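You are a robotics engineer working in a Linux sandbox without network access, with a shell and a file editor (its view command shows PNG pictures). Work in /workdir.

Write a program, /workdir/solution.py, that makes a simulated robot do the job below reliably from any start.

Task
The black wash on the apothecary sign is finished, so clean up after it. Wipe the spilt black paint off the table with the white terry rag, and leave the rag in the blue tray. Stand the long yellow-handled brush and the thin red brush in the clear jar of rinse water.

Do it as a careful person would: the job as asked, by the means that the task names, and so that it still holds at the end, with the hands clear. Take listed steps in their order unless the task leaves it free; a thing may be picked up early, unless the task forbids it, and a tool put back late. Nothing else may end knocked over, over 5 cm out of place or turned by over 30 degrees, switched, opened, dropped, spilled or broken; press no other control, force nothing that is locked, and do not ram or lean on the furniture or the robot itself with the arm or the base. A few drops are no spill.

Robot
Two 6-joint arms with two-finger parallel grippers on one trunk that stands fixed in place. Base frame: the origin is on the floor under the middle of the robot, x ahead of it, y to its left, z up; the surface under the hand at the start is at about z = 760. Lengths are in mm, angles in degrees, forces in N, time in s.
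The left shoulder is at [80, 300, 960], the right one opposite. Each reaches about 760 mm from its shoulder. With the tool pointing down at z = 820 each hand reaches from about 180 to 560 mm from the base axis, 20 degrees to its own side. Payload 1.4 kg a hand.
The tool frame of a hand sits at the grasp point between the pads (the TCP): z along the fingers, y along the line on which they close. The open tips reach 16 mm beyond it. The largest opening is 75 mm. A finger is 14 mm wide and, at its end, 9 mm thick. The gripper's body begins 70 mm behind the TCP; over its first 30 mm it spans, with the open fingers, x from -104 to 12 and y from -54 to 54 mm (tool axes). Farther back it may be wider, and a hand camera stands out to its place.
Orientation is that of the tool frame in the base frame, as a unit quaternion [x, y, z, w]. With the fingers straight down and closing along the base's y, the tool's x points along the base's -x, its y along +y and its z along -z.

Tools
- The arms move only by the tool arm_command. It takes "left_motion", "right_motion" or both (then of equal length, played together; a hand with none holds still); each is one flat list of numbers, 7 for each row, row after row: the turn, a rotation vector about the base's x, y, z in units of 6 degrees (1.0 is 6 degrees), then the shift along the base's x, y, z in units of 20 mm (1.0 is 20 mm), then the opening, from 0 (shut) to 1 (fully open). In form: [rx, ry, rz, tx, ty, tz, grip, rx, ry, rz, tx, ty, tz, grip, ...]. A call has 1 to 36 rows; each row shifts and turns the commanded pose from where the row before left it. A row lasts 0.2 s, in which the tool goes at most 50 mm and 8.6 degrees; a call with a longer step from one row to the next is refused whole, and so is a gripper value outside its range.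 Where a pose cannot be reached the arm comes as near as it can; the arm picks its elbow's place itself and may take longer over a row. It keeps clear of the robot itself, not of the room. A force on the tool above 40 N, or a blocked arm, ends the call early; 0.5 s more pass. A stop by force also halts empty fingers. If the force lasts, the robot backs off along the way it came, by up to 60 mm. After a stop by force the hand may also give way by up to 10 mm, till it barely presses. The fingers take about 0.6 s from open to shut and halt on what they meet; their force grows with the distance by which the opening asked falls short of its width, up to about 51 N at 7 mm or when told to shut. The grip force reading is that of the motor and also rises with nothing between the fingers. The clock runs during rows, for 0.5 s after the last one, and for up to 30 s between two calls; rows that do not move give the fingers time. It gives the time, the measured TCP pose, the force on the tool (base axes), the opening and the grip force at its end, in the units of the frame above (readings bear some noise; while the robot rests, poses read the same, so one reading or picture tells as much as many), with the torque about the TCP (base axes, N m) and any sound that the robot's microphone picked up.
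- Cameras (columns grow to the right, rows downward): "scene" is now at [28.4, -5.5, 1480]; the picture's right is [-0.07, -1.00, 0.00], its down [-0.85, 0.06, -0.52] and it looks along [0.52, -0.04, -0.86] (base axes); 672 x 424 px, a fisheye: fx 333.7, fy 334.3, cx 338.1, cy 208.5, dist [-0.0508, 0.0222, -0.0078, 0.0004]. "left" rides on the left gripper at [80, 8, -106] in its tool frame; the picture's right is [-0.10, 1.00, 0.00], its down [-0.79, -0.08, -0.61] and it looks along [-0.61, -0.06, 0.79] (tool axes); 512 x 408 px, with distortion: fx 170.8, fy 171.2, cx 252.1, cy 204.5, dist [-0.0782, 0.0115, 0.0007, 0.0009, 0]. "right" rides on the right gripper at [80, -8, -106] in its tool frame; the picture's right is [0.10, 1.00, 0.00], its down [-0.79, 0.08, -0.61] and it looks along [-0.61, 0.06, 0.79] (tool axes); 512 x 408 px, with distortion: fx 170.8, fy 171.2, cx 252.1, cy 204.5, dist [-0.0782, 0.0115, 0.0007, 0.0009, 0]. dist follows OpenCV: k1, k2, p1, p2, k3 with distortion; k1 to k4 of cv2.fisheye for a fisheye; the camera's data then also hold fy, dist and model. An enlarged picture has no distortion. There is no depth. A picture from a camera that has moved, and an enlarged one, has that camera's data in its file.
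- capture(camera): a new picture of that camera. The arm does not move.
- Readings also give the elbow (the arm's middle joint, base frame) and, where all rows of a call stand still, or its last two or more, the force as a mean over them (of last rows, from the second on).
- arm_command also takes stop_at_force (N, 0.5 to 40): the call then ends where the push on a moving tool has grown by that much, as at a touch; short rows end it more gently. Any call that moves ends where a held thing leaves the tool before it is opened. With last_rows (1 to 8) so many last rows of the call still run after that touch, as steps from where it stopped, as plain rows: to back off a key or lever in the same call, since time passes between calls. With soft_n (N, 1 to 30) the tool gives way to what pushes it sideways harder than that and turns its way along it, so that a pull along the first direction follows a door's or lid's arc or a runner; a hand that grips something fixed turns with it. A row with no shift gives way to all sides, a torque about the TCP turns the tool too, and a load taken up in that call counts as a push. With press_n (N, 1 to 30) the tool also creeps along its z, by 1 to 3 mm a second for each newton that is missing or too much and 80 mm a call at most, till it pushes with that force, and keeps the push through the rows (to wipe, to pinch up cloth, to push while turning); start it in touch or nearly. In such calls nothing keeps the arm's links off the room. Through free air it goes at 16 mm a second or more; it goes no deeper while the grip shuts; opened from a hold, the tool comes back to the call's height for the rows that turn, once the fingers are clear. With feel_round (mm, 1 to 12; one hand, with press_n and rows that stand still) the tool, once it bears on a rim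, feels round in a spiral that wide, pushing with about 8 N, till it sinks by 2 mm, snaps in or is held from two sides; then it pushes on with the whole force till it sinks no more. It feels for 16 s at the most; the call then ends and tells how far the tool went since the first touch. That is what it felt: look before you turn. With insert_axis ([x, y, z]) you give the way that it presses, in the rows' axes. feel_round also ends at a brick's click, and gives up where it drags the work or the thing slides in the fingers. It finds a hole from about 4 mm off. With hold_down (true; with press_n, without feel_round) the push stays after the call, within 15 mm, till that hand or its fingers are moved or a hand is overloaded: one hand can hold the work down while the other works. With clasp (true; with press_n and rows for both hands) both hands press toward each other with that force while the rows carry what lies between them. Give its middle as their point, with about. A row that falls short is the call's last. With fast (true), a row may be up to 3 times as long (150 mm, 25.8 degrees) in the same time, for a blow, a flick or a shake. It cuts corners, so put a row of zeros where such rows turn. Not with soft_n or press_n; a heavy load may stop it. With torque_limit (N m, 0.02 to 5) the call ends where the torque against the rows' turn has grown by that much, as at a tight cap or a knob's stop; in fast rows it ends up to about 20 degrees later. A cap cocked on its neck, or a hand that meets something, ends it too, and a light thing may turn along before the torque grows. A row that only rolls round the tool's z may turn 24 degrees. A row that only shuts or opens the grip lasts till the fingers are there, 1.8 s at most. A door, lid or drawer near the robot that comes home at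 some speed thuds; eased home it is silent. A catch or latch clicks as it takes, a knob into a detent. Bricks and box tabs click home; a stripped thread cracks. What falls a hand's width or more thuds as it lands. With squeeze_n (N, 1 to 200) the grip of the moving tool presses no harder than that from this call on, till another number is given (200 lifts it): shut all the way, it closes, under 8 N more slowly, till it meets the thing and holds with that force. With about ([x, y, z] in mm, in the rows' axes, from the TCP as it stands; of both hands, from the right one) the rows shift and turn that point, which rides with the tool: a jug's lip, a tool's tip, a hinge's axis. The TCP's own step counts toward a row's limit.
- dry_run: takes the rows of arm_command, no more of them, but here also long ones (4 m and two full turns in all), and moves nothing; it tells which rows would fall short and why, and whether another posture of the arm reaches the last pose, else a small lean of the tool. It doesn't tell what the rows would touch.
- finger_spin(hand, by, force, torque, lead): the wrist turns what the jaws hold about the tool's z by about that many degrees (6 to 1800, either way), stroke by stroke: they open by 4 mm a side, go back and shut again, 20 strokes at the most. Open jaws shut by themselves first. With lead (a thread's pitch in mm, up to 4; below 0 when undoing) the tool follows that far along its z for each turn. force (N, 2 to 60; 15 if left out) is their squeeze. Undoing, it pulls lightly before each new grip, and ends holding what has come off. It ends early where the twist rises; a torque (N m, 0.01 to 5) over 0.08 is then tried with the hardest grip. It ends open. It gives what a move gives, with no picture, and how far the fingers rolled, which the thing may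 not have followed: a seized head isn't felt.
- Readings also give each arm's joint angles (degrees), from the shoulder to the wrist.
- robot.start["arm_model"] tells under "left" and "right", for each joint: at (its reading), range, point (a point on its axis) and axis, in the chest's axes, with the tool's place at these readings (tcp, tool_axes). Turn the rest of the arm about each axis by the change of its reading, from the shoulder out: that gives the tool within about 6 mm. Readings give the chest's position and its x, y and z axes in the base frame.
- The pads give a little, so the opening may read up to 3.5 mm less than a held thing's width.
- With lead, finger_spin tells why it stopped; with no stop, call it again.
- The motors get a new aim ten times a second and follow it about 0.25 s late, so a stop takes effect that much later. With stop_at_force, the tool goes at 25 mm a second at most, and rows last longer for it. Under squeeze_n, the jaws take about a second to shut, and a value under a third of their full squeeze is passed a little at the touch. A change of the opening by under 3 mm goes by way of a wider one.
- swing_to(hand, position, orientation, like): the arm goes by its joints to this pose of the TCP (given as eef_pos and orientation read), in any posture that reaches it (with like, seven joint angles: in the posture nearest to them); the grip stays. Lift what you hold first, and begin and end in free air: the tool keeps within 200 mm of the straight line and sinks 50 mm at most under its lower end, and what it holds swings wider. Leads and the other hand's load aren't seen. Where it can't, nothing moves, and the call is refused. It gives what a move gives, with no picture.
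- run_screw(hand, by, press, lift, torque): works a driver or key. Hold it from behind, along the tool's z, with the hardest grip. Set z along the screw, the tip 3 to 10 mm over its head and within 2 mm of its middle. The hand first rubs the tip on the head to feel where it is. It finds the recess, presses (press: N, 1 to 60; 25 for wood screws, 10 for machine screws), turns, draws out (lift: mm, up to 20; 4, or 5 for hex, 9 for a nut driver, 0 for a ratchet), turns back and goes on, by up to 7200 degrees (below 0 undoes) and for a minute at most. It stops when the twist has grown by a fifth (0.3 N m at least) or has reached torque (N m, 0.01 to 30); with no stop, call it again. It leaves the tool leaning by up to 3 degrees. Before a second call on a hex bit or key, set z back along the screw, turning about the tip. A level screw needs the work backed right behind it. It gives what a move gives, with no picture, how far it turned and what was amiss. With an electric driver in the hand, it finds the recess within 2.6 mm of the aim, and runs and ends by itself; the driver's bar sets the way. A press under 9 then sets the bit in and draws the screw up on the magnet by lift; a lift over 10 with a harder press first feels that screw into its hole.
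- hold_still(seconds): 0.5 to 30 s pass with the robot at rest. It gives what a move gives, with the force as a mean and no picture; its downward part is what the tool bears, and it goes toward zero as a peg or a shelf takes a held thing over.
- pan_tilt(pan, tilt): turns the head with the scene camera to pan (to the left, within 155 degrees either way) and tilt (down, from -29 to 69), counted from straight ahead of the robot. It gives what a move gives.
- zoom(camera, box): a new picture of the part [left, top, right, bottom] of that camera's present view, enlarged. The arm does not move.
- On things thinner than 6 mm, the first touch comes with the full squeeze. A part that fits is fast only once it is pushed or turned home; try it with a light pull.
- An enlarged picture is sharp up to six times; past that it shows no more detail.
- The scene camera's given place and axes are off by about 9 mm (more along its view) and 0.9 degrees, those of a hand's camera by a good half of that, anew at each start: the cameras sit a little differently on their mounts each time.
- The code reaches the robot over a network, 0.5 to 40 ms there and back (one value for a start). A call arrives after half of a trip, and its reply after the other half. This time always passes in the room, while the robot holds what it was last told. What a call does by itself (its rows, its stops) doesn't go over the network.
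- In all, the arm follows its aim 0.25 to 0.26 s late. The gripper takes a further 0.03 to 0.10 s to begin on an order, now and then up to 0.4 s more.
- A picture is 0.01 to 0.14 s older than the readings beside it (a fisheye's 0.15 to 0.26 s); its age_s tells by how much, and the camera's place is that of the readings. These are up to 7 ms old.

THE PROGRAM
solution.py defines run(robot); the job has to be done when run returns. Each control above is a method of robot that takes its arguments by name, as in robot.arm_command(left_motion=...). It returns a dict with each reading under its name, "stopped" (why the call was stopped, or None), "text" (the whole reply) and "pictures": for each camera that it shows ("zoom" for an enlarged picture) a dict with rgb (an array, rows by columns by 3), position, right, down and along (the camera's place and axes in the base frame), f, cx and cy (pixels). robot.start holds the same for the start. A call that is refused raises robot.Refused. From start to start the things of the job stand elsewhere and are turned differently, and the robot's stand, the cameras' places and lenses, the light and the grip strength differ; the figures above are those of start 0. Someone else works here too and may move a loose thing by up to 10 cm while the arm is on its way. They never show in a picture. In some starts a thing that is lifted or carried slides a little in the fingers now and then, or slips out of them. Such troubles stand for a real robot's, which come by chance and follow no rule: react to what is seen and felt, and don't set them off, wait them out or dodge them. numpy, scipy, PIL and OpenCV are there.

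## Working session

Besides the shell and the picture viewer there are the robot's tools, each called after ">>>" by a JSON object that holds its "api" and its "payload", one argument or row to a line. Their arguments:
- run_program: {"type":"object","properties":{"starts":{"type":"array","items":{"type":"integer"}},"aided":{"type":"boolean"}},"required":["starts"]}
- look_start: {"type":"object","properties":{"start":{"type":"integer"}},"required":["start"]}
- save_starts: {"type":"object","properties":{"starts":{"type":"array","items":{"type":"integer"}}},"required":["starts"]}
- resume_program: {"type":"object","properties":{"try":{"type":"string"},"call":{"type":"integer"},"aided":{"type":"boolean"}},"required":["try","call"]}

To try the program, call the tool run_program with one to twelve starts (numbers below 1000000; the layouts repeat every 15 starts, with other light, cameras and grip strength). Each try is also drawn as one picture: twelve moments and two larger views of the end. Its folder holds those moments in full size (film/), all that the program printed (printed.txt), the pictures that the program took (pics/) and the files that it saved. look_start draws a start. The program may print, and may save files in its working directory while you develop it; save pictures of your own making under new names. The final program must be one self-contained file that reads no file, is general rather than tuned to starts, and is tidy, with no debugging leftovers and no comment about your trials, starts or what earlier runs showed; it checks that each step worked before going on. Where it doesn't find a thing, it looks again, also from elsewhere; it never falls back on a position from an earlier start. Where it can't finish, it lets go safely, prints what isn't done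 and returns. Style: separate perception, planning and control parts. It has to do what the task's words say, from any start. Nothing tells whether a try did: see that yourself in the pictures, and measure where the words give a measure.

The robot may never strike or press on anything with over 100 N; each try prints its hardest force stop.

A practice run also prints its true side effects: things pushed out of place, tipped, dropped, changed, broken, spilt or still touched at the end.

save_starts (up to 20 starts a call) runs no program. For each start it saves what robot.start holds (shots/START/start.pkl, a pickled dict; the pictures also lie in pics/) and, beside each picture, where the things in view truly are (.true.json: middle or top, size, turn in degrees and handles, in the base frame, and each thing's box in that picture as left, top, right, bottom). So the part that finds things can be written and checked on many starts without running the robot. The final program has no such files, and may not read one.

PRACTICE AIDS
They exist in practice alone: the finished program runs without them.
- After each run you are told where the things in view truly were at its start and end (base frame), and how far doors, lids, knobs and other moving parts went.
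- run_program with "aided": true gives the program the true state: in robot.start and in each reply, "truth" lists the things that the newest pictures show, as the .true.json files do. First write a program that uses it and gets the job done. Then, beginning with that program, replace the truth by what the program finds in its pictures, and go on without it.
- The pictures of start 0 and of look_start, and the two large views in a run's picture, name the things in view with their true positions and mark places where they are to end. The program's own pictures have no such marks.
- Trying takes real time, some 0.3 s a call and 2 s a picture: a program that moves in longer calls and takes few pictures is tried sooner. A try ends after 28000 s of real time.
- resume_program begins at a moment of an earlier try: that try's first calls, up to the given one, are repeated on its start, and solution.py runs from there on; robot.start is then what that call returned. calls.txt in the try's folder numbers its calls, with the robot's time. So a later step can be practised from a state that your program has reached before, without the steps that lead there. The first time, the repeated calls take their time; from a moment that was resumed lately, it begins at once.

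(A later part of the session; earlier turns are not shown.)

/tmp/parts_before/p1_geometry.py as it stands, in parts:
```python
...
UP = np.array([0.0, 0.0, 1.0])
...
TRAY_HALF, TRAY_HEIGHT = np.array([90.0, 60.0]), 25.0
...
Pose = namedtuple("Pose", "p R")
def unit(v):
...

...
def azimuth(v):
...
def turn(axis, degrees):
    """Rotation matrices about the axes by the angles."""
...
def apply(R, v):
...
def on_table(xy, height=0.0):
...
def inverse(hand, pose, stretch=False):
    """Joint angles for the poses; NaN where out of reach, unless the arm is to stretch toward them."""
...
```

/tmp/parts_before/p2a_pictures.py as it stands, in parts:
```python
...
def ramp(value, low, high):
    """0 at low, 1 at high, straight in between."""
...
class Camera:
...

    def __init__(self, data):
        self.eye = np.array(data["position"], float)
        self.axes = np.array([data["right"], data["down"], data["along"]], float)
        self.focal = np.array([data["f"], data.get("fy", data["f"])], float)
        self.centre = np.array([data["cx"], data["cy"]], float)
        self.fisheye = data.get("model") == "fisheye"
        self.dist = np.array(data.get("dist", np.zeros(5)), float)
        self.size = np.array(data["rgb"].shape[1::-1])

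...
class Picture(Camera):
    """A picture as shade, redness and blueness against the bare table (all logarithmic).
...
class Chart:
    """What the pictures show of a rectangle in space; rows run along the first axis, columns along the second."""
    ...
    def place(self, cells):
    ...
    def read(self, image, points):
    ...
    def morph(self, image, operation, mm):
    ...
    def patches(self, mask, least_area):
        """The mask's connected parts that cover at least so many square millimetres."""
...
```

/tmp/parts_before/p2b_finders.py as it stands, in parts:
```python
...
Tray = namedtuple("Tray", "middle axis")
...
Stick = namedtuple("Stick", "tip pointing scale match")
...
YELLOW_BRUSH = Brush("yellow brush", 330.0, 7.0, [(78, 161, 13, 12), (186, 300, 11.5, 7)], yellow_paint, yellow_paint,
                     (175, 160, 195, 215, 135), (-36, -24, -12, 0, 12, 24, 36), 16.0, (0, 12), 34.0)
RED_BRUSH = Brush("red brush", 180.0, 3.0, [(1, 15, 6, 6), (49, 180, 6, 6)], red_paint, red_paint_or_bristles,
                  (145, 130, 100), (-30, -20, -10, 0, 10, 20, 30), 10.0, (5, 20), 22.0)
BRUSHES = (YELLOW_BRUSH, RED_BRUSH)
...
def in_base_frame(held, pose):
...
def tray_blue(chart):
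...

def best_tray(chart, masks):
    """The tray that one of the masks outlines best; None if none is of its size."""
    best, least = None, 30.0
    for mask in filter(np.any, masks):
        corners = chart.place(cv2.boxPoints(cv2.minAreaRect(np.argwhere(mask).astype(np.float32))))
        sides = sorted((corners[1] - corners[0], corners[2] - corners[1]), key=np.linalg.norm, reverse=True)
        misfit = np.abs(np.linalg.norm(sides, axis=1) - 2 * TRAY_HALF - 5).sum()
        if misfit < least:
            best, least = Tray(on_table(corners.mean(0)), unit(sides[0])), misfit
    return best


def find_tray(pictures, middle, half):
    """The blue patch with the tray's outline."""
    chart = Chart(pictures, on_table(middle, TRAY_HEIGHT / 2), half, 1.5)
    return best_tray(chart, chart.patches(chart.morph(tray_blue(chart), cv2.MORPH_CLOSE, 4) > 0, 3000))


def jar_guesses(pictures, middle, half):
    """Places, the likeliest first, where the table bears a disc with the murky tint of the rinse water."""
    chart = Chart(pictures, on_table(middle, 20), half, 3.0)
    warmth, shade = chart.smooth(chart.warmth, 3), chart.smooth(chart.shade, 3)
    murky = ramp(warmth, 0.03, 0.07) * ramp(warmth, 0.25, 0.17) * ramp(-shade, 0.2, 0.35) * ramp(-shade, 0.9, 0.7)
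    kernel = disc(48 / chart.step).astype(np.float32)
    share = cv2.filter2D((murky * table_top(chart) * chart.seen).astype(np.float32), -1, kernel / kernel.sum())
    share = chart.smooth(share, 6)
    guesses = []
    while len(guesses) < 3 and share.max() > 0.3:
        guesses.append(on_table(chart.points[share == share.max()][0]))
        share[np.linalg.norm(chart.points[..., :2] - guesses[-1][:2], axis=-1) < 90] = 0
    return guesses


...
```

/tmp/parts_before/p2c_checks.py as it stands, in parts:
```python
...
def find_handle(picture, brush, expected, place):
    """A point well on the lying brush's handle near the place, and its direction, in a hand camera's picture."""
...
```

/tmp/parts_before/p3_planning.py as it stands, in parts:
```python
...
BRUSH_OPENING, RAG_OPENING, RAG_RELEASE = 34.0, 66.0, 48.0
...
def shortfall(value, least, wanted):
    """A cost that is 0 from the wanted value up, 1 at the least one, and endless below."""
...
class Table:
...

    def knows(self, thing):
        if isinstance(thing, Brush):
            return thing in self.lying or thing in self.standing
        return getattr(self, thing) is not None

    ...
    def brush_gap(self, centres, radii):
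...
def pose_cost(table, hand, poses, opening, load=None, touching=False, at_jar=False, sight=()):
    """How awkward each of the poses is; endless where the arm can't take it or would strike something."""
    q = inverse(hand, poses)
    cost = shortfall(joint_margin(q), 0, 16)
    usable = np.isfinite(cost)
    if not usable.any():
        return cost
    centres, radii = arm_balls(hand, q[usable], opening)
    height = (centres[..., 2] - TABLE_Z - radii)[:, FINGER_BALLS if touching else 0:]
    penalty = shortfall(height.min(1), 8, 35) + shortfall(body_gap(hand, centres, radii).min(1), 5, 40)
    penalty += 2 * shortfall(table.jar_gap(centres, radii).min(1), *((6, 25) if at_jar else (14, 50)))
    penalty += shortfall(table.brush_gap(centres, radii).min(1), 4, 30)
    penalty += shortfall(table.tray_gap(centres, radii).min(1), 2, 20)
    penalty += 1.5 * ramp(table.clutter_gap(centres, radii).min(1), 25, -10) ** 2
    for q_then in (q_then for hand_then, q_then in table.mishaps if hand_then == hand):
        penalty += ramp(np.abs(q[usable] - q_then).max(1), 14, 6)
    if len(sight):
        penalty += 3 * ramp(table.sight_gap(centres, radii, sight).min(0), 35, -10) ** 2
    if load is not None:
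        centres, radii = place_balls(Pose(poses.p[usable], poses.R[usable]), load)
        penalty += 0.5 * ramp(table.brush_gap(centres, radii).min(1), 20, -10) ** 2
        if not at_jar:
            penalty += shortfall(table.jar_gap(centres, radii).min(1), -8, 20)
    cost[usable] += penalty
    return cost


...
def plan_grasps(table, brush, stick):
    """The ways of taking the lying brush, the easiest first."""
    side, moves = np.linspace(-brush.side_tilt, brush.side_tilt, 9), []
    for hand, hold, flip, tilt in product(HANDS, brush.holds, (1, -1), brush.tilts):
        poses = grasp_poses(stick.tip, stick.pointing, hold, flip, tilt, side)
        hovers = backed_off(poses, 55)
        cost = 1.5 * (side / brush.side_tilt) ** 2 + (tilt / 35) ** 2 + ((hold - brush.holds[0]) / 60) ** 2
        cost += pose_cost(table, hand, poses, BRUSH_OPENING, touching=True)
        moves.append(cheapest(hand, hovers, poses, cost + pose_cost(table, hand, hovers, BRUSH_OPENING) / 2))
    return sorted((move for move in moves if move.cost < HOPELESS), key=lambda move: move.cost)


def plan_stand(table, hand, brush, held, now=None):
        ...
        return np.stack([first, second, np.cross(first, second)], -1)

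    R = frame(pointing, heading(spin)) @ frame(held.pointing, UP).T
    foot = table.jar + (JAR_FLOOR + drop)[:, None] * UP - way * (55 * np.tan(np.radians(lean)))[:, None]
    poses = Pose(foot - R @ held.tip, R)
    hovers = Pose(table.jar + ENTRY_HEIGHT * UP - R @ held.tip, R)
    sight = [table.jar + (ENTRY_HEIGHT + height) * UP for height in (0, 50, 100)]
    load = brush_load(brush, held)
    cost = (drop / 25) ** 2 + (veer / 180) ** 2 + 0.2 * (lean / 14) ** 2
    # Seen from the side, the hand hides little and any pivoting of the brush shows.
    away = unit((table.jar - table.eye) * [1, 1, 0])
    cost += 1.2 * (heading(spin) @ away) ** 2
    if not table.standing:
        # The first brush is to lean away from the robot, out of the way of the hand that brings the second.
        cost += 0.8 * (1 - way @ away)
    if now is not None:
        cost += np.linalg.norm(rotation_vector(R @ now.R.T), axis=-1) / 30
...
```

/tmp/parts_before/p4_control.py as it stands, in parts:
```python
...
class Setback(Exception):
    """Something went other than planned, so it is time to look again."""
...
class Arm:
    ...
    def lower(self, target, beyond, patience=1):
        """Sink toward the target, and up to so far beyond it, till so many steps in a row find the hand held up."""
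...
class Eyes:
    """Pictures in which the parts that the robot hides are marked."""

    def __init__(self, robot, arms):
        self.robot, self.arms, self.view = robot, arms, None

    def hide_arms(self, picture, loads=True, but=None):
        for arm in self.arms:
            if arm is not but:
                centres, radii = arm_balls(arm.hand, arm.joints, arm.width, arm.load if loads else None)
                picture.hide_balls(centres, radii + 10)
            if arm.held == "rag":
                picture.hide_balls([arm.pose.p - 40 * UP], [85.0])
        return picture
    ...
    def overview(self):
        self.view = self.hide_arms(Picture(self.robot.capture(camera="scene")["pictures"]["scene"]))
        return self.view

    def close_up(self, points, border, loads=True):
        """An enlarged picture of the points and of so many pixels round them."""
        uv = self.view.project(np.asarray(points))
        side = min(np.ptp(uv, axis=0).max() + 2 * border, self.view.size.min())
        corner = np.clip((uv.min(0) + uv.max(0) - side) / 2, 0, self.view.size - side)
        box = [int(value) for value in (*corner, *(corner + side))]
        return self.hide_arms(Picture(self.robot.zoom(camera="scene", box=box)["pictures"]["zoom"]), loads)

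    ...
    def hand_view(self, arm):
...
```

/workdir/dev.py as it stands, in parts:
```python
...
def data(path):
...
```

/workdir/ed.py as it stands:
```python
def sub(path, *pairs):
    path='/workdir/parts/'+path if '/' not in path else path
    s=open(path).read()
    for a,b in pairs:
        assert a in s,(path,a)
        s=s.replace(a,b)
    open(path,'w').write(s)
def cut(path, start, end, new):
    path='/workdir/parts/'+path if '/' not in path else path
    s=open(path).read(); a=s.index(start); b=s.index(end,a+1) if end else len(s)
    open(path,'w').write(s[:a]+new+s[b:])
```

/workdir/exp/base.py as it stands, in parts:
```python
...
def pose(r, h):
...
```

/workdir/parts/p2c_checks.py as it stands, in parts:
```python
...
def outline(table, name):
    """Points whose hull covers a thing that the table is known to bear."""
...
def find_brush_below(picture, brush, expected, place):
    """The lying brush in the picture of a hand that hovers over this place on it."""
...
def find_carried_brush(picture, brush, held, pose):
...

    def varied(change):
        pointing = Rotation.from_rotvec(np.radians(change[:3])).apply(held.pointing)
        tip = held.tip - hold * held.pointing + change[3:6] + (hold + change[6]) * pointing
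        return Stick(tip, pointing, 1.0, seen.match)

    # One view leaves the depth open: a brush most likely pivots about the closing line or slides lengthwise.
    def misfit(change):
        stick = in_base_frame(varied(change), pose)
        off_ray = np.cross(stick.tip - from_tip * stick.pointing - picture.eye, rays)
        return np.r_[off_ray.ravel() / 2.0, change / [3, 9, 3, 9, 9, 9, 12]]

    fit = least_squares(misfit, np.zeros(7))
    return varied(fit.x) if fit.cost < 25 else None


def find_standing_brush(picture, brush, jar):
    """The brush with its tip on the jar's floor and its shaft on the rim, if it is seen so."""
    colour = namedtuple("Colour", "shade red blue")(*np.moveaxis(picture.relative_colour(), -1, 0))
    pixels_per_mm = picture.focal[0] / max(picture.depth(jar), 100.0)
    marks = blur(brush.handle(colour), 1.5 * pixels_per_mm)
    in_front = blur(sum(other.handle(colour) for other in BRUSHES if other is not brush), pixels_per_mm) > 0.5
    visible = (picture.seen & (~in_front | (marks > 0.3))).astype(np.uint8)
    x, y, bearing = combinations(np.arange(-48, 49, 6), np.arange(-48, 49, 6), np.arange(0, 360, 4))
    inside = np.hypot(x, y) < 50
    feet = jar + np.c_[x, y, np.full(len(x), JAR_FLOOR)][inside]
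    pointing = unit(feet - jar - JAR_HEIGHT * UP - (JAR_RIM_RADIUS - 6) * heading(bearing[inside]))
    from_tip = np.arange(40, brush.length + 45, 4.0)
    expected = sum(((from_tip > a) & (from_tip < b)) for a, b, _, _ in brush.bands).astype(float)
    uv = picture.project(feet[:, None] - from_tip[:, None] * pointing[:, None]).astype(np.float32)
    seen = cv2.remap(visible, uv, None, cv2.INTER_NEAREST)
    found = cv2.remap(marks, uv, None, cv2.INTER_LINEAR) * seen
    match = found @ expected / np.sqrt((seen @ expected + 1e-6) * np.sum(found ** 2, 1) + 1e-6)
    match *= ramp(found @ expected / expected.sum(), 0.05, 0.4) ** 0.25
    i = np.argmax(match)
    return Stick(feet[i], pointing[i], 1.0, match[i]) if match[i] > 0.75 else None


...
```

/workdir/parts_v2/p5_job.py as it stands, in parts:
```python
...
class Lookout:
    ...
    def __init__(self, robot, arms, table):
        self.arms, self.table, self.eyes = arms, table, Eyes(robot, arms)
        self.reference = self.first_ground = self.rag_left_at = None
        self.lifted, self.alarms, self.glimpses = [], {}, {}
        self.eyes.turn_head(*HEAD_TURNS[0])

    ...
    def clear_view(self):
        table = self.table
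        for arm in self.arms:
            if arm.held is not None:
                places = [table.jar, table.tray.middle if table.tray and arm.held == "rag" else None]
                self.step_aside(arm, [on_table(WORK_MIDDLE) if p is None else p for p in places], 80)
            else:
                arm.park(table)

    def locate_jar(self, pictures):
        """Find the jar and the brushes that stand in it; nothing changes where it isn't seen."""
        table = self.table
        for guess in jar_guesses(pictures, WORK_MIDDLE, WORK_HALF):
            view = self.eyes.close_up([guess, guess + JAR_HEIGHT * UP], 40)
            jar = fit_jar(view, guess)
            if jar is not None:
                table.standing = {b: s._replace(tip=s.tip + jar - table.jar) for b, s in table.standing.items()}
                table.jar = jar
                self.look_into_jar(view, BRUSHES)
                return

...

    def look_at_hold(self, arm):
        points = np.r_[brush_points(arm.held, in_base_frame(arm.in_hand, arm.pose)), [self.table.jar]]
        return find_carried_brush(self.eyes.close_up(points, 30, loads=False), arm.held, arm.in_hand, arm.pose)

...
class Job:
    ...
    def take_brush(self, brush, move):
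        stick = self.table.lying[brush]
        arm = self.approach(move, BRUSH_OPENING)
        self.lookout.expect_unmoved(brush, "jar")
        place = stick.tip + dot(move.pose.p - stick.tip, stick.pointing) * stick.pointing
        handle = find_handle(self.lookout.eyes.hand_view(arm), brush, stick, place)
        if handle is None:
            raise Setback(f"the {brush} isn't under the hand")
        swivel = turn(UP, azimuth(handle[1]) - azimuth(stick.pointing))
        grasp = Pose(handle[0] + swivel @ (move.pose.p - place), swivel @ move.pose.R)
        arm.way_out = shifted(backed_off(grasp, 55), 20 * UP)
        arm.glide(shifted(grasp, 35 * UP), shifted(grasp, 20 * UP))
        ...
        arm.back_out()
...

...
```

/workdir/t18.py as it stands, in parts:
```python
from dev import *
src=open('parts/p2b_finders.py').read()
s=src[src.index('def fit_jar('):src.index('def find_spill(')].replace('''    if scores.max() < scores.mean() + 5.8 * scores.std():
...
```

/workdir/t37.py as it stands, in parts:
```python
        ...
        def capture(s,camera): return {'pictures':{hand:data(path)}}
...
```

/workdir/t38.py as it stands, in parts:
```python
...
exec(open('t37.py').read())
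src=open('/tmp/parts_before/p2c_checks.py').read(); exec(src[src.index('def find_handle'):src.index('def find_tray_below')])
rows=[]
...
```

```bash
cd /workdir && cat t12.py; R=1 python t12.py 1 2 3 4 5 6 7 8 9 11 12 13 > /tmp/plans_before.txt 2>&1; python - <<'E'
exec(open('ed.py').read())
cut('p2c_checks.py','    def varied(change):','def find_standing_brush','''    def varied(change):
        pointing = Rotation.from_rotvec(np.radians(change[:3])).apply(held.pointing)
        return Stick(held.tip + change[3:] @ pose.R + hold * (pointing - held.pointing), pointing, 1.0, seen.match)

    # One view leaves the depth open: a brush most likely pivots about the closing line or hangs higher or lower.
    def misfit(change):
        stick = in_base_frame(varied(change), pose)
        off_ray = np.cross(stick.tip - from_tip * stick.pointing - picture.eye, rays)
        return np.r_[off_ray.ravel() / 3.0, change / [3, 9, 3, 7, 7, 11]]

    fit = least_squares(misfit, np.zeros(6))
    return varied(fit.x) if fit.cost < 25 else None


''')
cut('p2b_finders.py','def best_tray','def jar_guesses','''def find_tray(pictures, middle, half):
    """The blue patch with the tray's outline."""
    chart = Chart(pictures, on_table(middle, TRAY_HEIGHT / 2), half, 1.5)
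    best, least = None, 30.0
    for mask in chart.patches(chart.morph(tray_blue(chart), cv2.MORPH_CLOSE, 4) > 0, 3000):
        corners = chart.place(cv2.boxPoints(cv2.minAreaRect(np.argwhere(mask).astype(np.float32))))
        sides = sorted((corners[1] - corners[0], corners[2] - corners[1]), key=np.linalg.norm, reverse=True)
        misfit = np.abs(np.linalg.norm(sides, axis=1) - 2 * TRAY_HALF - 5).sum()
        if misfit < least:
            best, least = Tray(on_table(corners.mean(0)), unit(sides[0])), misfit
    return best


''')
sub('p2b_finders.py',('16.0, (0, 12), 34.0)','16.0, (4, 16), 34.0)'),('10.0, (5, 20), 22.0)','10.0, (12, 24), 22.0)'))
sub('p3_planning.py',
('''    def knows(self, thing):''','''    def set_jar(self, jar):
        """The brushes that stand in the jar go with it."""
        self.standing = {brush: stick._replace(tip=stick.tip + jar - self.jar) for brush, stick in self.standing.items()}
        self.jar = jar

    def knows(self, thing):'''),
('''    for q_then in (q_then''','''    if touching:
        # The elbow is to keep some reach in reserve for what the hand finds when it gets there.
        penalty += 2 * ramp(q[usable, 2], 72, 28) ** 2
    for q_then in (q_then'''),
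('shortfall(table.brush_gap(centres, radii).min(1), 4, 30)','shortfall(table.brush_gap(centres, radii).min(1), 4, 36)'),
('cost = (drop / 25) ** 2 + (veer','cost = ((drop - brush.drops[0]) / 16) ** 2 + (veer'))
sub('p4_control.py',
('''    """Pictures in which the parts that the robot hides are marked."""

    def __init__(self, robot, arms):
        self.robot, self.arms, self.view = robot, arms, None
''','''    """Pictures in which the parts that the robot hides are marked; offset corrects the head camera's place."""

    def __init__(self, robot, arms):
        self.robot, self.arms, self.view, self.offset = robot, arms, None, np.zeros(3)
'''),
('''self.hide_arms(Picture(self.robot.capture(camera="scene")["pictures"]["scene"]))''','''self.hide_arms(Picture(self.robot.capture(camera="scene")["pictures"]["scene"], self.offset))'''),
('''        return self.hide_arms(Picture(self.robot.zoom(camera="scene", box=box)["pictures"]["zoom"]), loads)''','''        return self.hide_arms(Picture(self.robot.zoom(camera="scene", box=box)["pictures"]["zoom"], self.offset), loads)'''))
sub('p2a_pictures.py',
('''    def __init__(self, data):
        self.eye = np.array(data["position"], float)''','''    def __init__(self, data, offset):
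        self.eye = np.array(data["position"], float) + offset'''),
('''    def __init__(self, data):
        super().__init__(data)''','''    def __init__(self, data, offset=0.0):
        super().__init__(data, offset)'''))
sub('p5_job.py',
('''        self.lifted, self.alarms, self.glimpses = [], {}, {}
''','''        self.lifted, self.alarms, self.glimpses, self.calibrated_within = [], {}, {}, np.inf
'''),
('''        table = self.table
        for guess in jar_guesses''','''        for guess in jar_guesses'''),
('''                table.standing = {b: s._replace(tip=s.tip + jar - table.jar) for b, s in table.standing.items()}
                table.jar = jar
''','''                self.table.set_jar(jar)
'''),
('''    def look_at_hold(self, arm):''','''    def calibrate(self, place, offset):
        """Correct the head camera by how far off a hand found this place; the place nearest the jar counts."""
        distance, change = np.linalg.norm(place - self.table.jar), 0.8 * offset
        if distance < self.calibrated_within:
            self.calibrated_within = distance + 25
            self.eyes.offset += change
            self.reference.eye += change
            self.table.set_jar(self.table.jar + change)

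    def look_at_hold(self, arm):'''),
('''        handle = find_handle(self.lookout.eyes.hand_view(arm), brush, stick, place)
        if handle is None:
            raise Setback(f"the {brush} isn't under the hand")
        swivel = turn(UP, azimuth(handle[1]) - azimuth(stick.pointing))
        grasp = Pose(handle[0] + swivel @ (move.pose.p - place), swivel @ move.pose.R)
''','''        seen = find_brush_below(self.lookout.eyes.hand_view(arm), brush, stick, place)
        if seen is None:
            raise Setback(f"the {brush} isn't under the hand")
        swivel = turn(UP, azimuth(seen.pointing) - azimuth(stick.pointing))
        grasp = Pose(seen.tip + swivel @ (move.pose.p - stick.tip), swivel @ move.pose.R)
        self.lookout.calibrate(place, grasp.p - move.pose.p)
'''))
E
R=1 python t12.py 1 2 3 4 5 6 7 8 9 11 12 13 > /tmp/plans_after.txt 2>&1; diff /tmp/plans_before.txt /tmp/plans_after.txt | cut -c1-200 | head -120
```

```text
__name__='x'
exec(open('t11.py').read())
def show(n,m,t0):
    if not np.isfinite(m.cost): print('  ',n,'NONE'); return
    z=m.pose.R[:,2]
    print('  ',n,m.hand,'cost %.2f'%m.cost,'p',np.round(m.pose.p[:2]),'q',np.round(inverse(m.hand,m.pose)).astype(int),'down %.0f az %.0f'%(np.degrees(np.arccos(-z[2])),azimuth(z)),'%.1fs'%(time.time()-t0),end=' ')
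for i in map(int,sys.argv[1:]):
    t=table_of(i); print(i,'jar',t.jar)
    if 'R' in os.environ:
        fs=sorted(glob.glob(f'runs/009_start{i}/pics/*_zoom.png')); print('   at tray',find_rag_at_tray([pic(f) for f in fs[:2]],t.tray,t.jar), t.rag.middle)
        t0=time.time(); m=min((plan_pinch(t,h) for h in HANDS),key=lambda m:m.cost); show('pinch',m,t0); print()
        h=m.hand; mid=rag_in_hand(t.rag,m.pose)
        t0=time.time(); m=plan_wipe(t,h); s=np.concatenate(plan_strokes(t,t.spill,0)); show('wipe',m,t0); print(len(s),np.linalg.norm(np.diff(s,axis=0),axis=1).sum().round(), 'tray %.0f'%beyond_walls(t.tray,t.spill.middle+s).min())
        t0=time.time(); m=plan_stow(t,h,mid); show('stow',m,t0); print()
        continue
    t.rag=None
    for b in (YELLOW_BRUSH,RED_BRUSH):
      for k in range(3):
        t0=time.time(); m,lay=plan_brush(t,b,t.lying[b]); show(b.name,m,t0)
        if not np.isfinite(m.cost): break
        held=in_tool_frame(t.lying[b],m.pose); print('held',held.tip)
        if lay is not None:
            show('  LAY',lay,t0); t.lying[b]=in_base_frame(held,lay.pose); print(t.lying[b].tip,azimuth(t.lying[b].pointing).round(), plan_route(t,m.hand,inverse(m.hand,m.hover),inverse(m.hand,lay.hover),10,brush_load(b,held)) is not None); continue
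        t0=time.time(); s=plan_stand(t,m.hand,b,held); show('  stand',s,t0); st=in_base_frame(held,s.pose); print('lean az %.0f'%azimuth(-st.pointing),'z %.0f'%st.tip[2],end=' ')
        t0=time.time(); r=plan_route(t,m.hand,inverse(m.hand,m.hover),inverse(m.hand,s.hover),10,brush_load(b,held)); print('route',None if r is None else len(r),'%.1f'%(time.time()-t0))
        way=heading(0.); tip=t.jar+5*UP-45*way; t.standing[b]=st._replace(tip=tip,pointing=unit(tip-(t.jar+130*UP+42*way))); del t.lying[b]
        break
3,5c3,5
<    pinch left cost 1.78 p [635. 131.] q [-17  68  48  33   7 -11] down 32 az -5 0.2s 
<    wipe left cost 0.19 p [482.   1.] q [-36  57  65  40   9 -25] down 20 az -10 0.1s 26 1960.0 tray 50
<    stow left cost 1.29 p [324. -41.] q [-59  41  89  49   2 101] down 2 az 20 0.0s 
---
>    pinch left cost 1.97 p [633. 131.] q [-18  60  68  13   9 -10] down 40 az -5 0.2s 
>    wipe left cost 0.45 p [480.   4.] q [-36  48  83  20   3  -5] down 28 az -30 0.1s 26 1960.0 tray 50
>    stow left cost 1.28 p [322. -42.] q [-59  41  90  49   2 100] down 2 az 20 0.0s 
8,10c8,10
<    pinch left cost 1.66 p [605. 139.] q [-17  67  46  43   5 -12] down 24 az -4 0.3s 
<    wipe left cost 0.07 p [450.   8.] q [-37  56  65  47   3 -16] down 12 az -20 0.1s 26 1974.0 tray 50
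<    stow left cost 1.43 p [297. -76.] q [-55  47  77  53   7 -69] down 7 az 14 0.0s 
---
>    pinch left cost 1.81 p [603. 139.] q [-18  58  67  23   7 -12] down 32 az -4 0.3s 
>    wipe left cost 0.22 p [448.   9.] q [-37  49  81  32   6 -16] down 20 az -20 0.1s 26 1974.0 tray 50
>    stow left cost 1.44 p [300. -76.] q [-55  47  77  53   7 -69] down 7 az 14 0.0s 
13c13
<    pinch left cost 1.50 p [395. 520.] q [34 49 82 50  0 -8] down 0 az 0 0.6s 
---
>    pinch left cost 1.50 p [395. 520.] q [34 49 82 50  0 -8] down 0 az 0 0.5s 
18,20c18,20
<    pinch left cost 1.57 p [601. 224.] q [-8 72 36 56  1 -4] down 16 az -4 0.5s 
<    wipe left cost 0.00 p [450.  92.] q [-22  47  84  49   0 -92] down 0 az 0 0.1s 26 1953.0 tray 90
<    stow left cost 1.29 p [296. -61.] q [-59  45  81  50  -6  56] down 7 az -115 0.0s 
---
>    pinch left cost 1.72 p [598. 225.] q [-8 55 71 26  2 -4] down 28 az -4 0.3s 
>    wipe left cost 0.02 p [450.  92.] q [-34  46  85  49   0  96] down 0 az 0 0.1s 26 1953.0 tray 90
>    stow left cost 1.29 p [295. -65.] q [-60  45  80  50  -6  55] down 7 az -115 0.0s 
23,25c23,25
<    pinch left cost 1.32 p [655.  83.] q [-23  76  35  33  19 -24] down 40 az 7 0.2s 
<    wipe left cost 1.35 p [501. -44.] q [-38  59  63  30  -1   2] down 28 az -40 0.0s 26 1812.0 tray 40
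<    stow left cost 1.50 p [349. -52.] q [ -43   46   82   52   -5 -101] down 5 az -123 0.0s 
---
>    pinch left cost 2.26 p [655.  83.] q [-24  70  48  22  21 -23] down 44 az 7 0.2s 
>    wipe left cost 1.78 p [500. -42.] q [-36  53  78  14  -8  11] down 36 az -50 0.0s 26 1812.0 tray 40
>    stow left cost 1.49 p [349. -52.] q [ -43   46   82   52   -5 -101] down 5 az -123 0.0s 
28,30c28,30
<    pinch left cost 1.66 p [609. 133.] q [-18  70  42  45   6 -13] down 24 az -3 0.4s 
<    wipe left cost 0.10 p [448.  -1.] q [-38  53  71  40   2  -8] down 16 az -30 0.1s 26 2014.0 tray 98
<    stow left cost 2.73 p [ 246. -195.] q [-70  55  64  40   3  -8] down 22 az -61 0.0s 
---
>    pinch left cost 1.84 p [607. 133.] q [-18  59  64  25   8 -13] down 32 az -3 0.3s 
>    wipe left cost 0.24 p [446.  -0.] q [-38  46  86  24   3  -8] down 24 az -30 0.1s 26 2014.0 tray 98
>    stow left cost 2.82 p [ 248. -198.] q [-70  56  62  40   3  -8] down 22 az -61 0.0s 
33,35c33,35
<    pinch left cost 1.87 p [649.  84.] q [-22  75  35  36  11 -15] down 36 az -3 0.2s 
<    wipe left cost 0.75 p [495. -45.] q [-39  58  65  29   4  -8] down 28 az -30 0.0s 26 1889.0 tray 41
<    stow left cost 1.59 p [332. -96.] q [-54  45  83  33 -10  26] down 22 az -83 0.0s 
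---
>    pinch left cost 2.40 p [647.  85.] q [-23  65  59  13  14 -14] down 44 az -3 0.2s 
>    wipe left cost 1.15 p [497. -40.] q [-35  53  77  16 -14  20] down 36 az -60 0.0s 26 1889.0 tray 41
>    stow left cost 1.63 p [332. -99.] q [-54  45  82  33 -10  26] down 22 az -83 0.0s 
38,40c38,40
<    pinch left cost 2.07 p [670.  89.] q [-20  76  36  29   4  -5] down 40 az -13 0.2s 
<    wipe left cost 1.32 p [514. -42.] q [-36  58  66  25  -7  12] down 32 az -50 0.0s 26 1926.0 tray 40
<    stow left cost 1.32 p [351. -51.] q [-52  49  74  50  -7  43] down 10 az -95 0.0s 
---
>    pinch left cost 2.86 p [670.  89.] q [-20  70  50  16   5  -5] down 44 az -13 0.2s 
>    wipe left cost 1.89 p [516. -39.] q [-32  56  73  18 -23  31] down 40 az -70 0.0s 26 1926.0 tray 40
>    stow left cost 1.32 p [351. -52.] q [-52  49  74  50  -7  43] down 10 az -95 0.0s 
43,45c43,45
<    pinch left cost 1.66 p [610. 138.] q [-17  70  42  45   6 -13] down 24 az -3 0.3s 
<    wipe left cost 0.10 p [452.   3.] q [-37  53  71  40   5 -17] down 16 az -20 0.1s 26 1974.0 tray 111
<    stow left cost 3.00 p [ 265. -239.] q [-70  60  57  33   8 -14] down 31 az -55 0.0s 
---
>    pinch left cost 1.84 p [608. 139.] q [-18  59  65  25   8 -12] down 32 az -3 0.3s 
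>    wipe left cost 0.24 p [450.   5.] q [-37  46  86  24   3  -7] down 24 az -30 0.1s 26 1974.0 tray 111
>    stow left cost 3.18 p [ 266. -240.] q [-71  57  64  26   9 -13] down 34 az -55 0.0s 
48,50c48,50
<    pinch left cost 1.78 p [639. 136.] q [-17  69  46  34   7 -12] down 32 az -3 0.2s 
<    wipe left cost 0.17 p [489.   6.] q [-35  57  65  39   5 -14] down 20 az -20 0.1s 26 1941.0 tray 54
<    stow left cost 1.59 p [ 310. -134.] q [-70  53  71  51  17 104] down 17 az 6 0.0s 
---
>    pinch left cost 1.98 p [637. 136.] q [-18  61  66  14   9 -11] down 40 az -3 0.2s 
>    wipe left cost 0.37 p [488.   8.] q [-35  49  82  21   2  -4] down 28 az -30 0.0s 26 1941.0 tray 54
>    stow left cost 1.58 p [ 310. -134.] q [-69  53  70  53  14 105] down 14 az 6 0.0s 
53,55c53,55
<    pinch left cost 1.95 p [657.  87.] q [-22  72  43  26  12 -15] down 40 az -3 0.3s 
<    wipe left cost 0.41 p [505. -39.] q [-35  57  68  26 -13  21] down 32 az -60 0.0s 26 1977.0 tray 53
<    stow left cost 1.84 p [ 345. -159.] q [-61  57  60  43  20 -43] down 28 az -14 0.0s 
---
>    pinch left cost 2.54 p [656.  87.] q [-22  67  55  16  13 -14] down 44 az -3 0.2s 
>    wipe left cost 0.63 p [502. -41.] q [-37  53  79  13  -2   2] down 36 az -40 0.0s 26 1977.0 tray 53
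>    stow left cost 2.01 p [ 345. -159.] q [-62  55  65  38  22 -43] down 31 az -14 0.0s 
58,60c58,60
<    pinch left cost 1.66 p [639.  42.] q [-27  73  40  29  15 -18] down 40 az -3 0.2s 
<    wipe left cost 0.52 p [490. -82.] q [-39  58  69  19 -12  17] down 36 az -60 0.0s 26 1950.0 tray 66
<    stow left cost 1.87 p [ 318. -179.] q [-65  59  56  46  21 -46] down 28 az -15 0.0s 
---
>    pinch left cost 2.45 p [639.  42.] q [-27  69  52  18  16 -18] down 44 az -3 0.2s 
>    wipe left cost 0.77 p [488. -83.] q [-41  54  78   8  -6   7] down 40 az -50 0.0s 26 1950.0 tray 66
>    stow left cost 2.10 p [ 317. -179.] q [-66  57  61  41  23 -46] down 31 az -15 0.0s 
```

```bash
cd /workdir && python - <<'E'
exec(open('ed.py').read())
sub('p3_planning.py',
('''    if touching:
        # The elbow is to keep some reach in reserve for what the hand finds when it gets there.
        penalty += 2 * ramp(q[usable, 2], 72, 28) ** 2
''',''),
('''        cost += pose_cost(table, hand, poses, BRUSH_OPENING, touching=True)
        moves.append(''','''        # The elbow is to keep some reach in reserve for what the hand's camera finds.
        cost += 2 * ramp(inverse(hand, poses, stretch=True)[:, 2], 72, 28) ** 2
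        cost += pose_cost(table, hand, poses, BRUSH_OPENING, touching=True)
        moves.append('''))
E
mv parts /tmp/parts_new; cp -r /tmp/parts_before parts; python t12.py 1 2 3 4 5 6 7 8 9 11 12 13 > /tmp/plans_before.txt 2>&1; rm -r parts; mv /tmp/parts_new parts; python t12.py 1 2 3 4 5 6 7 8 9 11 12 13 > /tmp/plans_after.txt 2>&1; sed -E 's/[0-9]+\.[0-9]s//; s/route.*//' /tmp/plans_before.txt > /tmp/a; sed -E 's/[0-9]+\.[0-9]s//; s/route.*//' /tmp/plans_after.txt > /tmp/b; paste -d'\n' /tmp/a /tmp/b | cut -c1-150 | awk 'NR%2==1{print "-" $0} NR%2==0{print "+" $0}' | head -150
```

```text
-1 jar [ 423. -305.  760.]
+1 jar [ 423. -305.  760.]
-   yellow brush right cost 2.33 p [ 546. -339.] q [-14  61  63  61  14 105] down 14 az 95  held [210.3   0.   53.5]
+   yellow brush right cost 2.42 p [ 546. -339.] q [-14  61  63  61  14 105] down 14 az 95  held [210.3   0.   53.5]
-     stand right cost 0.32 p [ 438. -314.] q [-22  -5 135  -8  55 -21] down 72 az 38  lean az -9 z 765 
+     stand right cost 0.32 p [ 438. -314.] q [-22  -5 134  -7  55 -21] down 72 az 38  lean az -9 z 769 
-   red brush left cost 0.00 p [396. 133.] q [-27  44  91  44   0   6] down 0 az 0  held [145.   0.  13.]
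+   red brush left cost 0.00 p [396. 133.] q [-27  44  91  44   0   6] down 0 az 0  held [145.   0.  13.]
-     stand left cost 2.22 p [ 434. -291.] q [-50  63  65 -39 -34  -8] down 90 az -84  lean az 6 z 785 
+     stand left cost 1.91 p [ 434. -291.] q [-50  64  65 -40 -34  -8] down 90 az -84  lean az 6 z 777 
-2 jar [ 431. -202.  760.]
+2 jar [ 431. -202.  760.]
-   yellow brush right cost 0.68 p [ 523. -315.] q [-11  48  88  40  11 108] down 12 az 61  held [190.7   0.   49.4]
+   yellow brush right cost 0.68 p [ 523. -315.] q [-11  48  88  40  11 108] down 12 az 61  held [190.7   0.   49.4]
-     stand right cost 0.32 p [ 445. -207.] q [ -4   0 137 -18  50 -17] down 72 az 50  lean az 3 z 765 
+     stand right cost 0.32 p [ 445. -207.] q [ -4  -1 136 -17  50 -17] down 72 az 50  lean az 3 z 769 
-   red brush left cost 0.00 p [298. 205.] q [-25  24 127  29   0  20] down 0 az 0  held [-145.   -0.   13.]
+   red brush left cost 0.00 p [298. 205.] q [-25  24 127  29   0  20] down 0 az 0  held [-145.   -0.   13.]
-     LAY left cost 2.89 p [362.  88.] q [-35  43  93  44   0  -5] down 0 az 0  [487.9  15.  763. ] -30.0 True
+     LAY left cost 2.51 p [362.  88.] q [-35  43  93  44   0  -5] down 0 az 0  [487.9  15.  763. ] -30.0 True
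-   red brush right cost 0.08 p [360.  89.] q [ 61  60  63  57 -10 -89] down 10 az -30  held [142.8  -0.   38.1]
+   red brush right cost 0.16 p [360.  89.] q [ 61  60  63  57 -10 -89] down 10 az -30  held [142.8  -0.   38.1]
-     stand right cost 1.32 p [ 431. -202.] q [ -5   7 138 -17  60 -34] down 72 az 60  lean az 60 z 770 
+     stand right cost 0.91 p [ 435. -211.] q [ -5   4 145 -33  52 -15] down 74 az 50  lean az 3 z 777 
-3 jar [550.  33. 760.]
+3 jar [550.  33. 760.]
-   yellow brush left cost 2.90 p [645. 172.] q [ -8  73  39  44 -29  62] down 37 az -62  held [129.4  -0.  -86.8]
+   yellow brush left cost 4.00 p [645. 172.] q [ -8  73  39  44 -29  62] down 37 az -62  held [129.4  -0.  -86.8]
-     LAY left cost 1.82 p [403. 282.] q [  7  25 129  10 -33  62] down 36 az -60  [325.3 416.6 767.1] 120.0 True
+     LAY left cost 1.82 p [403. 282.] q [  7  25 129  10 -33  62] down 36 az -60  [325.3 416.6 767.1] 120.0 True
-   yellow brush left cost 0.00 p [413. 265.] q [-11  38 103  39   0  49] down 0 az 0  held [175.    0.    8.9]
+   yellow brush left cost 0.00 p [413. 265.] q [-11  38 103  39   0  49] down 0 az 0  held [175.    0.    8.9]
-     stand left cost 0.32 p [562.  34.] q [-14  41  98 -38 -58   4] down 84 az -73  lean az -27 z 765 
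+     stand left cost 0.32 p [562.  34.] q [-14  40  98 -38 -58   4] down 84 az -73  lean az -27 z 769 
-   red brush left cost 0.01 p [255. 471.] q [ 43  24 126  29   0 -12] down 0 az 0  held [145.  -0.  13.]
+   red brush left cost 0.01 p [255. 471.] q [ 43  24 126  29   0 -12] down 0 az 0  held [145.  -0.  13.]
-     stand left cost 1.42 p [550.  33.] q [-15  40 103 -39 -56  12] down 82 az -72  lean az -72 z 770 
+     stand left cost 1.05 p [550.  33.] q [-15  39 103 -38 -56  12] down 82 az -72  lean az -72 z 777 
-4 jar [ 376. -239.  760.]
+4 jar [ 376. -239.  760.]
-   yellow brush right cost 1.99 p [ 524. -233.] q [  5  50  79  40  22 -55] down 24 az 71  held [-178.1    0.    87.6]
+   yellow brush right cost 1.99 p [ 524. -233.] q [  5  50  79  40  22 -55] down 24 az 71  held [-178.1    0.    87.6]
-     stand right cost 0.75 p [ 389. -256.] q [-23   9 133  29  66 108] down 66 az 64  lean az -30 z 765 
+     stand right cost 0.75 p [ 389. -256.] q [-23   9 133  30  66 108] down 66 az 64  lean az -30 z 769 
-   red brush left cost 0.00 p [302. 140.] q [-40  27 122  31   0  51] down 0 az 0  held [145.  -0.  13.]
+   red brush left cost 0.00 p [302. 140.] q [-40  27 122  31   0  51] down 0 az 0  held [145.  -0.  13.]
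-     stand left cost 1.82 p [ 386. -238.] q [-45  56  71 -25 -63   5] down 84 az -109  lean az -63 z 785 
+     stand left cost 1.48 p [ 385. -236.] q [-47  51  85 -37 -49   1] down 84 az -97  lean az -51 z 777 
-5 jar [ 395. -246.  760.]
+5 jar [ 395. -246.  760.]
-   yellow brush right cost 0.46 p [ 581. -374.] q [-16  65  55  58  12 102] down 12 az 62  held [190.7  -0.   49.4]
+   yellow brush right cost 0.62 p [ 580. -373.] q [-16  60  64  49  11 102] down 13 az 43  held [190.7  -0.   49.4]
-     stand right cost 0.34 p [ 408. -254.] q [-11 -13 149 -20  46 -13] down 72 az 38  lean az -9 z 765 
+     stand right cost 0.34 p [ 408. -254.] q [-11 -14 148 -18  46 -13] down 72 az 38  lean az -9 z 769 
-   red brush left cost 0.26 p [534. 311.] q [  2  56  68  47   4 -24] down 10 az 26  held [142.8  -0.  -12.2]
+   red brush left cost 0.28 p [534. 311.] q [  2  56  68  47   4 -24] down 10 az 26  held [142.8  -0.  -12.2]
-     stand left cost 2.09 p [ 405. -245.] q [-44  66  67 -52 -63 -14] down 94 az -108  lean az -63 z 785 
+     stand left cost 1.94 p [ 405. -245.] q [-44  65  67 -52 -63 -14] down 94 az -108  lean az -63 z 789 
-6 jar [ 434. -222.  760.]
+6 jar [ 434. -222.  760.]
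-   yellow brush right cost 0.58 p [ 531. -333.] q [-13  50  83  43  12 105] down 12 az 62  held [190.7  -0.   49.4]
+   yellow brush right cost 0.58 p [ 531. -333.] q [-13  50  83  43  12 105] down 12 az 62  held [190.7  -0.   49.4]
-     stand right cost 0.31 p [ 448. -227.] q [ -8   1 135 -15  54 -20] down 72 az 50  lean az 3 z 765 
+     stand right cost 0.31 p [ 448. -227.] q [ -8   0 135 -14  54 -20] down 72 az 50  lean az 3 z 769 
-   red brush left cost 0.36 p [268. 206.] q [-28  13 142  30  -9 102] down 10 az -144  held [142.8  -0.  -12.2]
+   red brush left cost 0.65 p [266. 205.] q [-36  13 144  26   0  94] down 2 az 140  held [145.   0.  13.]
-     stand left cost 1.79 p [ 443. -219.] q [-41  61  76 -55 -54 -12] down 94 az -96  lean az -51 z 785 
+     stand left cost 1.30 p [ 443. -219.] q [-41  57  72 -30 -55   2] down 84 az -97  lean az -51 z 777 
-7 jar [ 374. -266.  760.]
+7 jar [ 374. -266.  760.]
-   yellow brush right cost 0.35 p [ 571. -371.] q [-16  62  61  55  12 102] down 12 az 62  held [190.7  -0.   49.4]
+   yellow brush right cost 0.45 p [ 570. -371.] q [-16  58  69  47  11 102] down 13 az 44  held [190.7   0.   49.4]
-     stand right cost 0.32 p [ 387. -274.] q [-17 -18 151 -14  51 -17] down 72 az 38  lean az -9 z 765 
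+     stand right cost 0.32 p [ 387. -274.] q [-17 -18 150 -13  51 -17] down 72 az 38  lean az -9 z 769 
-   red brush left cost 0.00 p [502. 147.] q [-24  60  61  59   0  58] down 0 az 0  held [145.  -0.  13.]
+   red brush left cost 0.12 p [502. 147.] q [-24  60  61  59   0  58] down 0 az 0  held [145.  -0.  13.]
-     stand left cost 1.90 p [ 383. -263.] q [-49  54  77 -33 -47   0] down 84 az -97  lean az -51 z 785 
+     stand left cost 1.55 p [ 383. -263.] q [-49  55  77 -34 -47   0] down 84 az -97  lean az -51 z 777 
-8 jar [ 502. -265.  760.]
+8 jar [ 502. -265.  760.]
-   yellow brush right cost 0.36 p [ 597. -374.] q [-16  70  45  63  12 103] down 12 az 61  held [190.7  -0.   49.4]
+   yellow brush right cost 0.73 p [ 596. -374.] q [-16  64  56  53  11 103] down 13 az 43  held [190.7  -0.   49.4]
-     stand right cost 0.31 p [ 516. -270.] q [-13  16 116  -7  58 -24] down 72 az 50  lean az 3 z 765 
+     stand right cost 0.31 p [ 516. -270.] q [-13  15 116  -6  58 -24] down 72 az 50  lean az 3 z 769 
-   red brush left cost 0.08 p [531. 190.] q [-14  59  63  50  -5  28] down 10 az -42  held [142.8   0.  -12.2]
+   red brush left cost 0.16 p [531. 190.] q [-14  59  63  50  -5  28] down 10 az -42  held [142.8   0.  -12.2]
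-     stand left cost 2.09 p [ 513. -251.] q [-41  76  52 -50 -41 -17] down 100 az -83  lean az 6 z 785 
+     stand left cost 2.00 p [ 513. -251.] q [-41  75  52 -50 -41 -17] down 100 az -83  lean az 6 z 789 
-9 jar [ 437. -214.  760.]
+9 jar [ 437. -214.  760.]
-   yellow brush right cost 0.65 p [ 524. -340.] q [-14  49  85  43  12 104] down 12 az 62  held [210.3   0.   53.5]
+   yellow brush right cost 0.65 p [ 524. -340.] q [-14  49  85  43  12 104] down 12 az 62  held [210.3   0.   53.5]
-     stand right cost 0.31 p [ 454. -219.] q [ -6  -1 132 -11  52 -18] down 72 az 50  lean az 3 z 765 
+     stand right cost 0.31 p [ 454. -219.] q [ -6  -1 131 -10  52 -18] down 72 az 50  lean az 3 z 769 
-   red brush right cost 0.10 p [337. 132.] q [52 66 49 62  0 80] down 2 az 62  held [145.   0.  13.]
+   red brush left cost 0.00 p [337. 133.] q [-31  35 108  37   0  -3] down 0 az 0  held [145.   0.  13.]
-     stand right cost 1.47 p [ 441. -223.] q [-10  12 150 -62  58  -3] down 84 az 49  lean az 3 z 785 
+     stand left cost 1.28 p [ 446. -211.] q [-41  56  74 -30 -56   3] down 84 az -97  lean az -51 z 777 
-11 jar [ 478. -204.  760.]
+11 jar [ 478. -204.  760.]
-   yellow brush right cost 0.72 p [ 567. -318.] q [-10  57  70  49  11 108] down 12 az 62  held [190.7  -0.   49.4]
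+   yellow brush right cost 0.73 p [ 567. -318.] q [-10  57  70  49  11 108] down 12 az 62  held [190.7  -0.   49.4]
-     stand right cost 0.33 p [ 492. -209.] q [ -4   9 126 -17  50 -16] down 72 az 50  lean az 3 z 765 
+     stand right cost 0.33 p [ 492. -209.] q [ -4   9 126 -16  50 -16] down 72 az 50  lean az 3 z 769 
-   red brush left cost 0.00 p [461. 280.] q [  3  42  96  42   0 -81] down 0 az 0  held [145.   0.  13.]
+   red brush left cost 0.00 p [461. 280.] q [  3  42  96  42   0 -81] down 0 az 0  held [145.   0.  13.]
-     stand left cost 1.73 p [ 486. -199.] q [-39  55  75 -32 -45   0] down 84 az -85  lean az -39 z 785 
+     stand left cost 1.35 p [ 486. -199.] q [-39  56  75 -33 -45   0] down 84 az -85  lean az -39 z 777 
-12 jar [ 492. -259.  760.]
+12 jar [ 492. -259.  760.]
-   yellow brush right cost 0.31 p [ 585. -371.] q [-16  66  53  59  12 103] down 12 az 62  held [190.7   0.   49.4]
+   yellow brush right cost 0.52 p [ 584. -371.] q [-16  61  63  50  11 103] down 13 az 44  held [190.7   0.   49.4]
-     stand right cost 0.31 p [ 506. -264.] q [-12  14 119  -9  58 -24] down 72 az 50  lean az 3 z 765 
+     stand right cost 0.31 p [ 506. -264.] q [-12  13 119  -8  58 -24] down 72 az 50  lean az 3 z 769 
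-   red brush left cost 0.00 p [425. 265.] q [ -3  42  95  43   0 -20] down 0 az 0  held [-145.    0.   13.]
+   red brush left cost 0.00 p [425. 265.] q [ -3  42  95  43   0 -20] down 0 az 0  held [-145.    0.   13.]
-     LAY left cost 2.78 p [401.  39.] q [-38  56  69  55   0   7] down 0 az 0  [503.6 -63.6 763. ] -45.0 True
+     LAY left cost 2.47 p [401.  39.] q [-38  56  69  55   0   7] down 0 az 0  [503.6 -63.6 763. ] -45.0 True
-   red brush right cost 0.08 p [400.  40.] q [ 54  61  62  58 -10 -81] down 10 az -45  held [142.8   0.   38.1]
+   red brush right cost 0.18 p [400.  40.] q [ 54  61  62  58 -10 -81] down 10 az -45  held [142.8   0.   38.1]
-     stand right cost 1.19 p [ 492. -259.] q [-11  15 130 -22  55 -27] down 72 az 48  lean az 48 z 770 
+     stand right cost 0.86 p [ 492. -259.] q [-11  14 129 -20  55 -27] down 72 az 48  lean az 48 z 777 
-13 jar [ 477. -300.  760.]
+13 jar [ 477. -300.  760.]
-   yellow brush right cost 0.23 p [ 567. -412.] q [-21  65  55  59  12  98] down 12 az 62  held [190.7   0.   49.4]
+   yellow brush right cost 0.46 p [ 566. -412.] q [-21  60  64  50  11  98] down 13 az 43  held [190.7   0.   49.4]
-     stand right cost 0.34 p [ 490. -308.] q [-18   7 128 -16  52 -18] down 72 az 38  lean az -9 z 765 
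+     stand right cost 0.34 p [ 490. -308.] q [-18   7 128 -15  52 -18] down 72 az 38  lean az -9 z 769 
-   red brush left cost 0.08 p [468.  44.] q [-31  58  65  52   8 -54] down 10 az 24  held [142.8   0.  -12.2]
+   red brush left cost 0.14 p [468.  44.] q [-31  58  65  52   8 -54] down 10 az 24  held [142.8   0.  -12.2]
-     stand left cost 2.53 p [ 488. -286.] q [-45  78  48 -48 -37 -16] down 100 az -83  lean az 6 z 785 
+     stand left cost 2.42 p [ 488. -286.] q [-45  77  48 -47 -37 -16] down 100 az -83  lean az 6 z 789 
```

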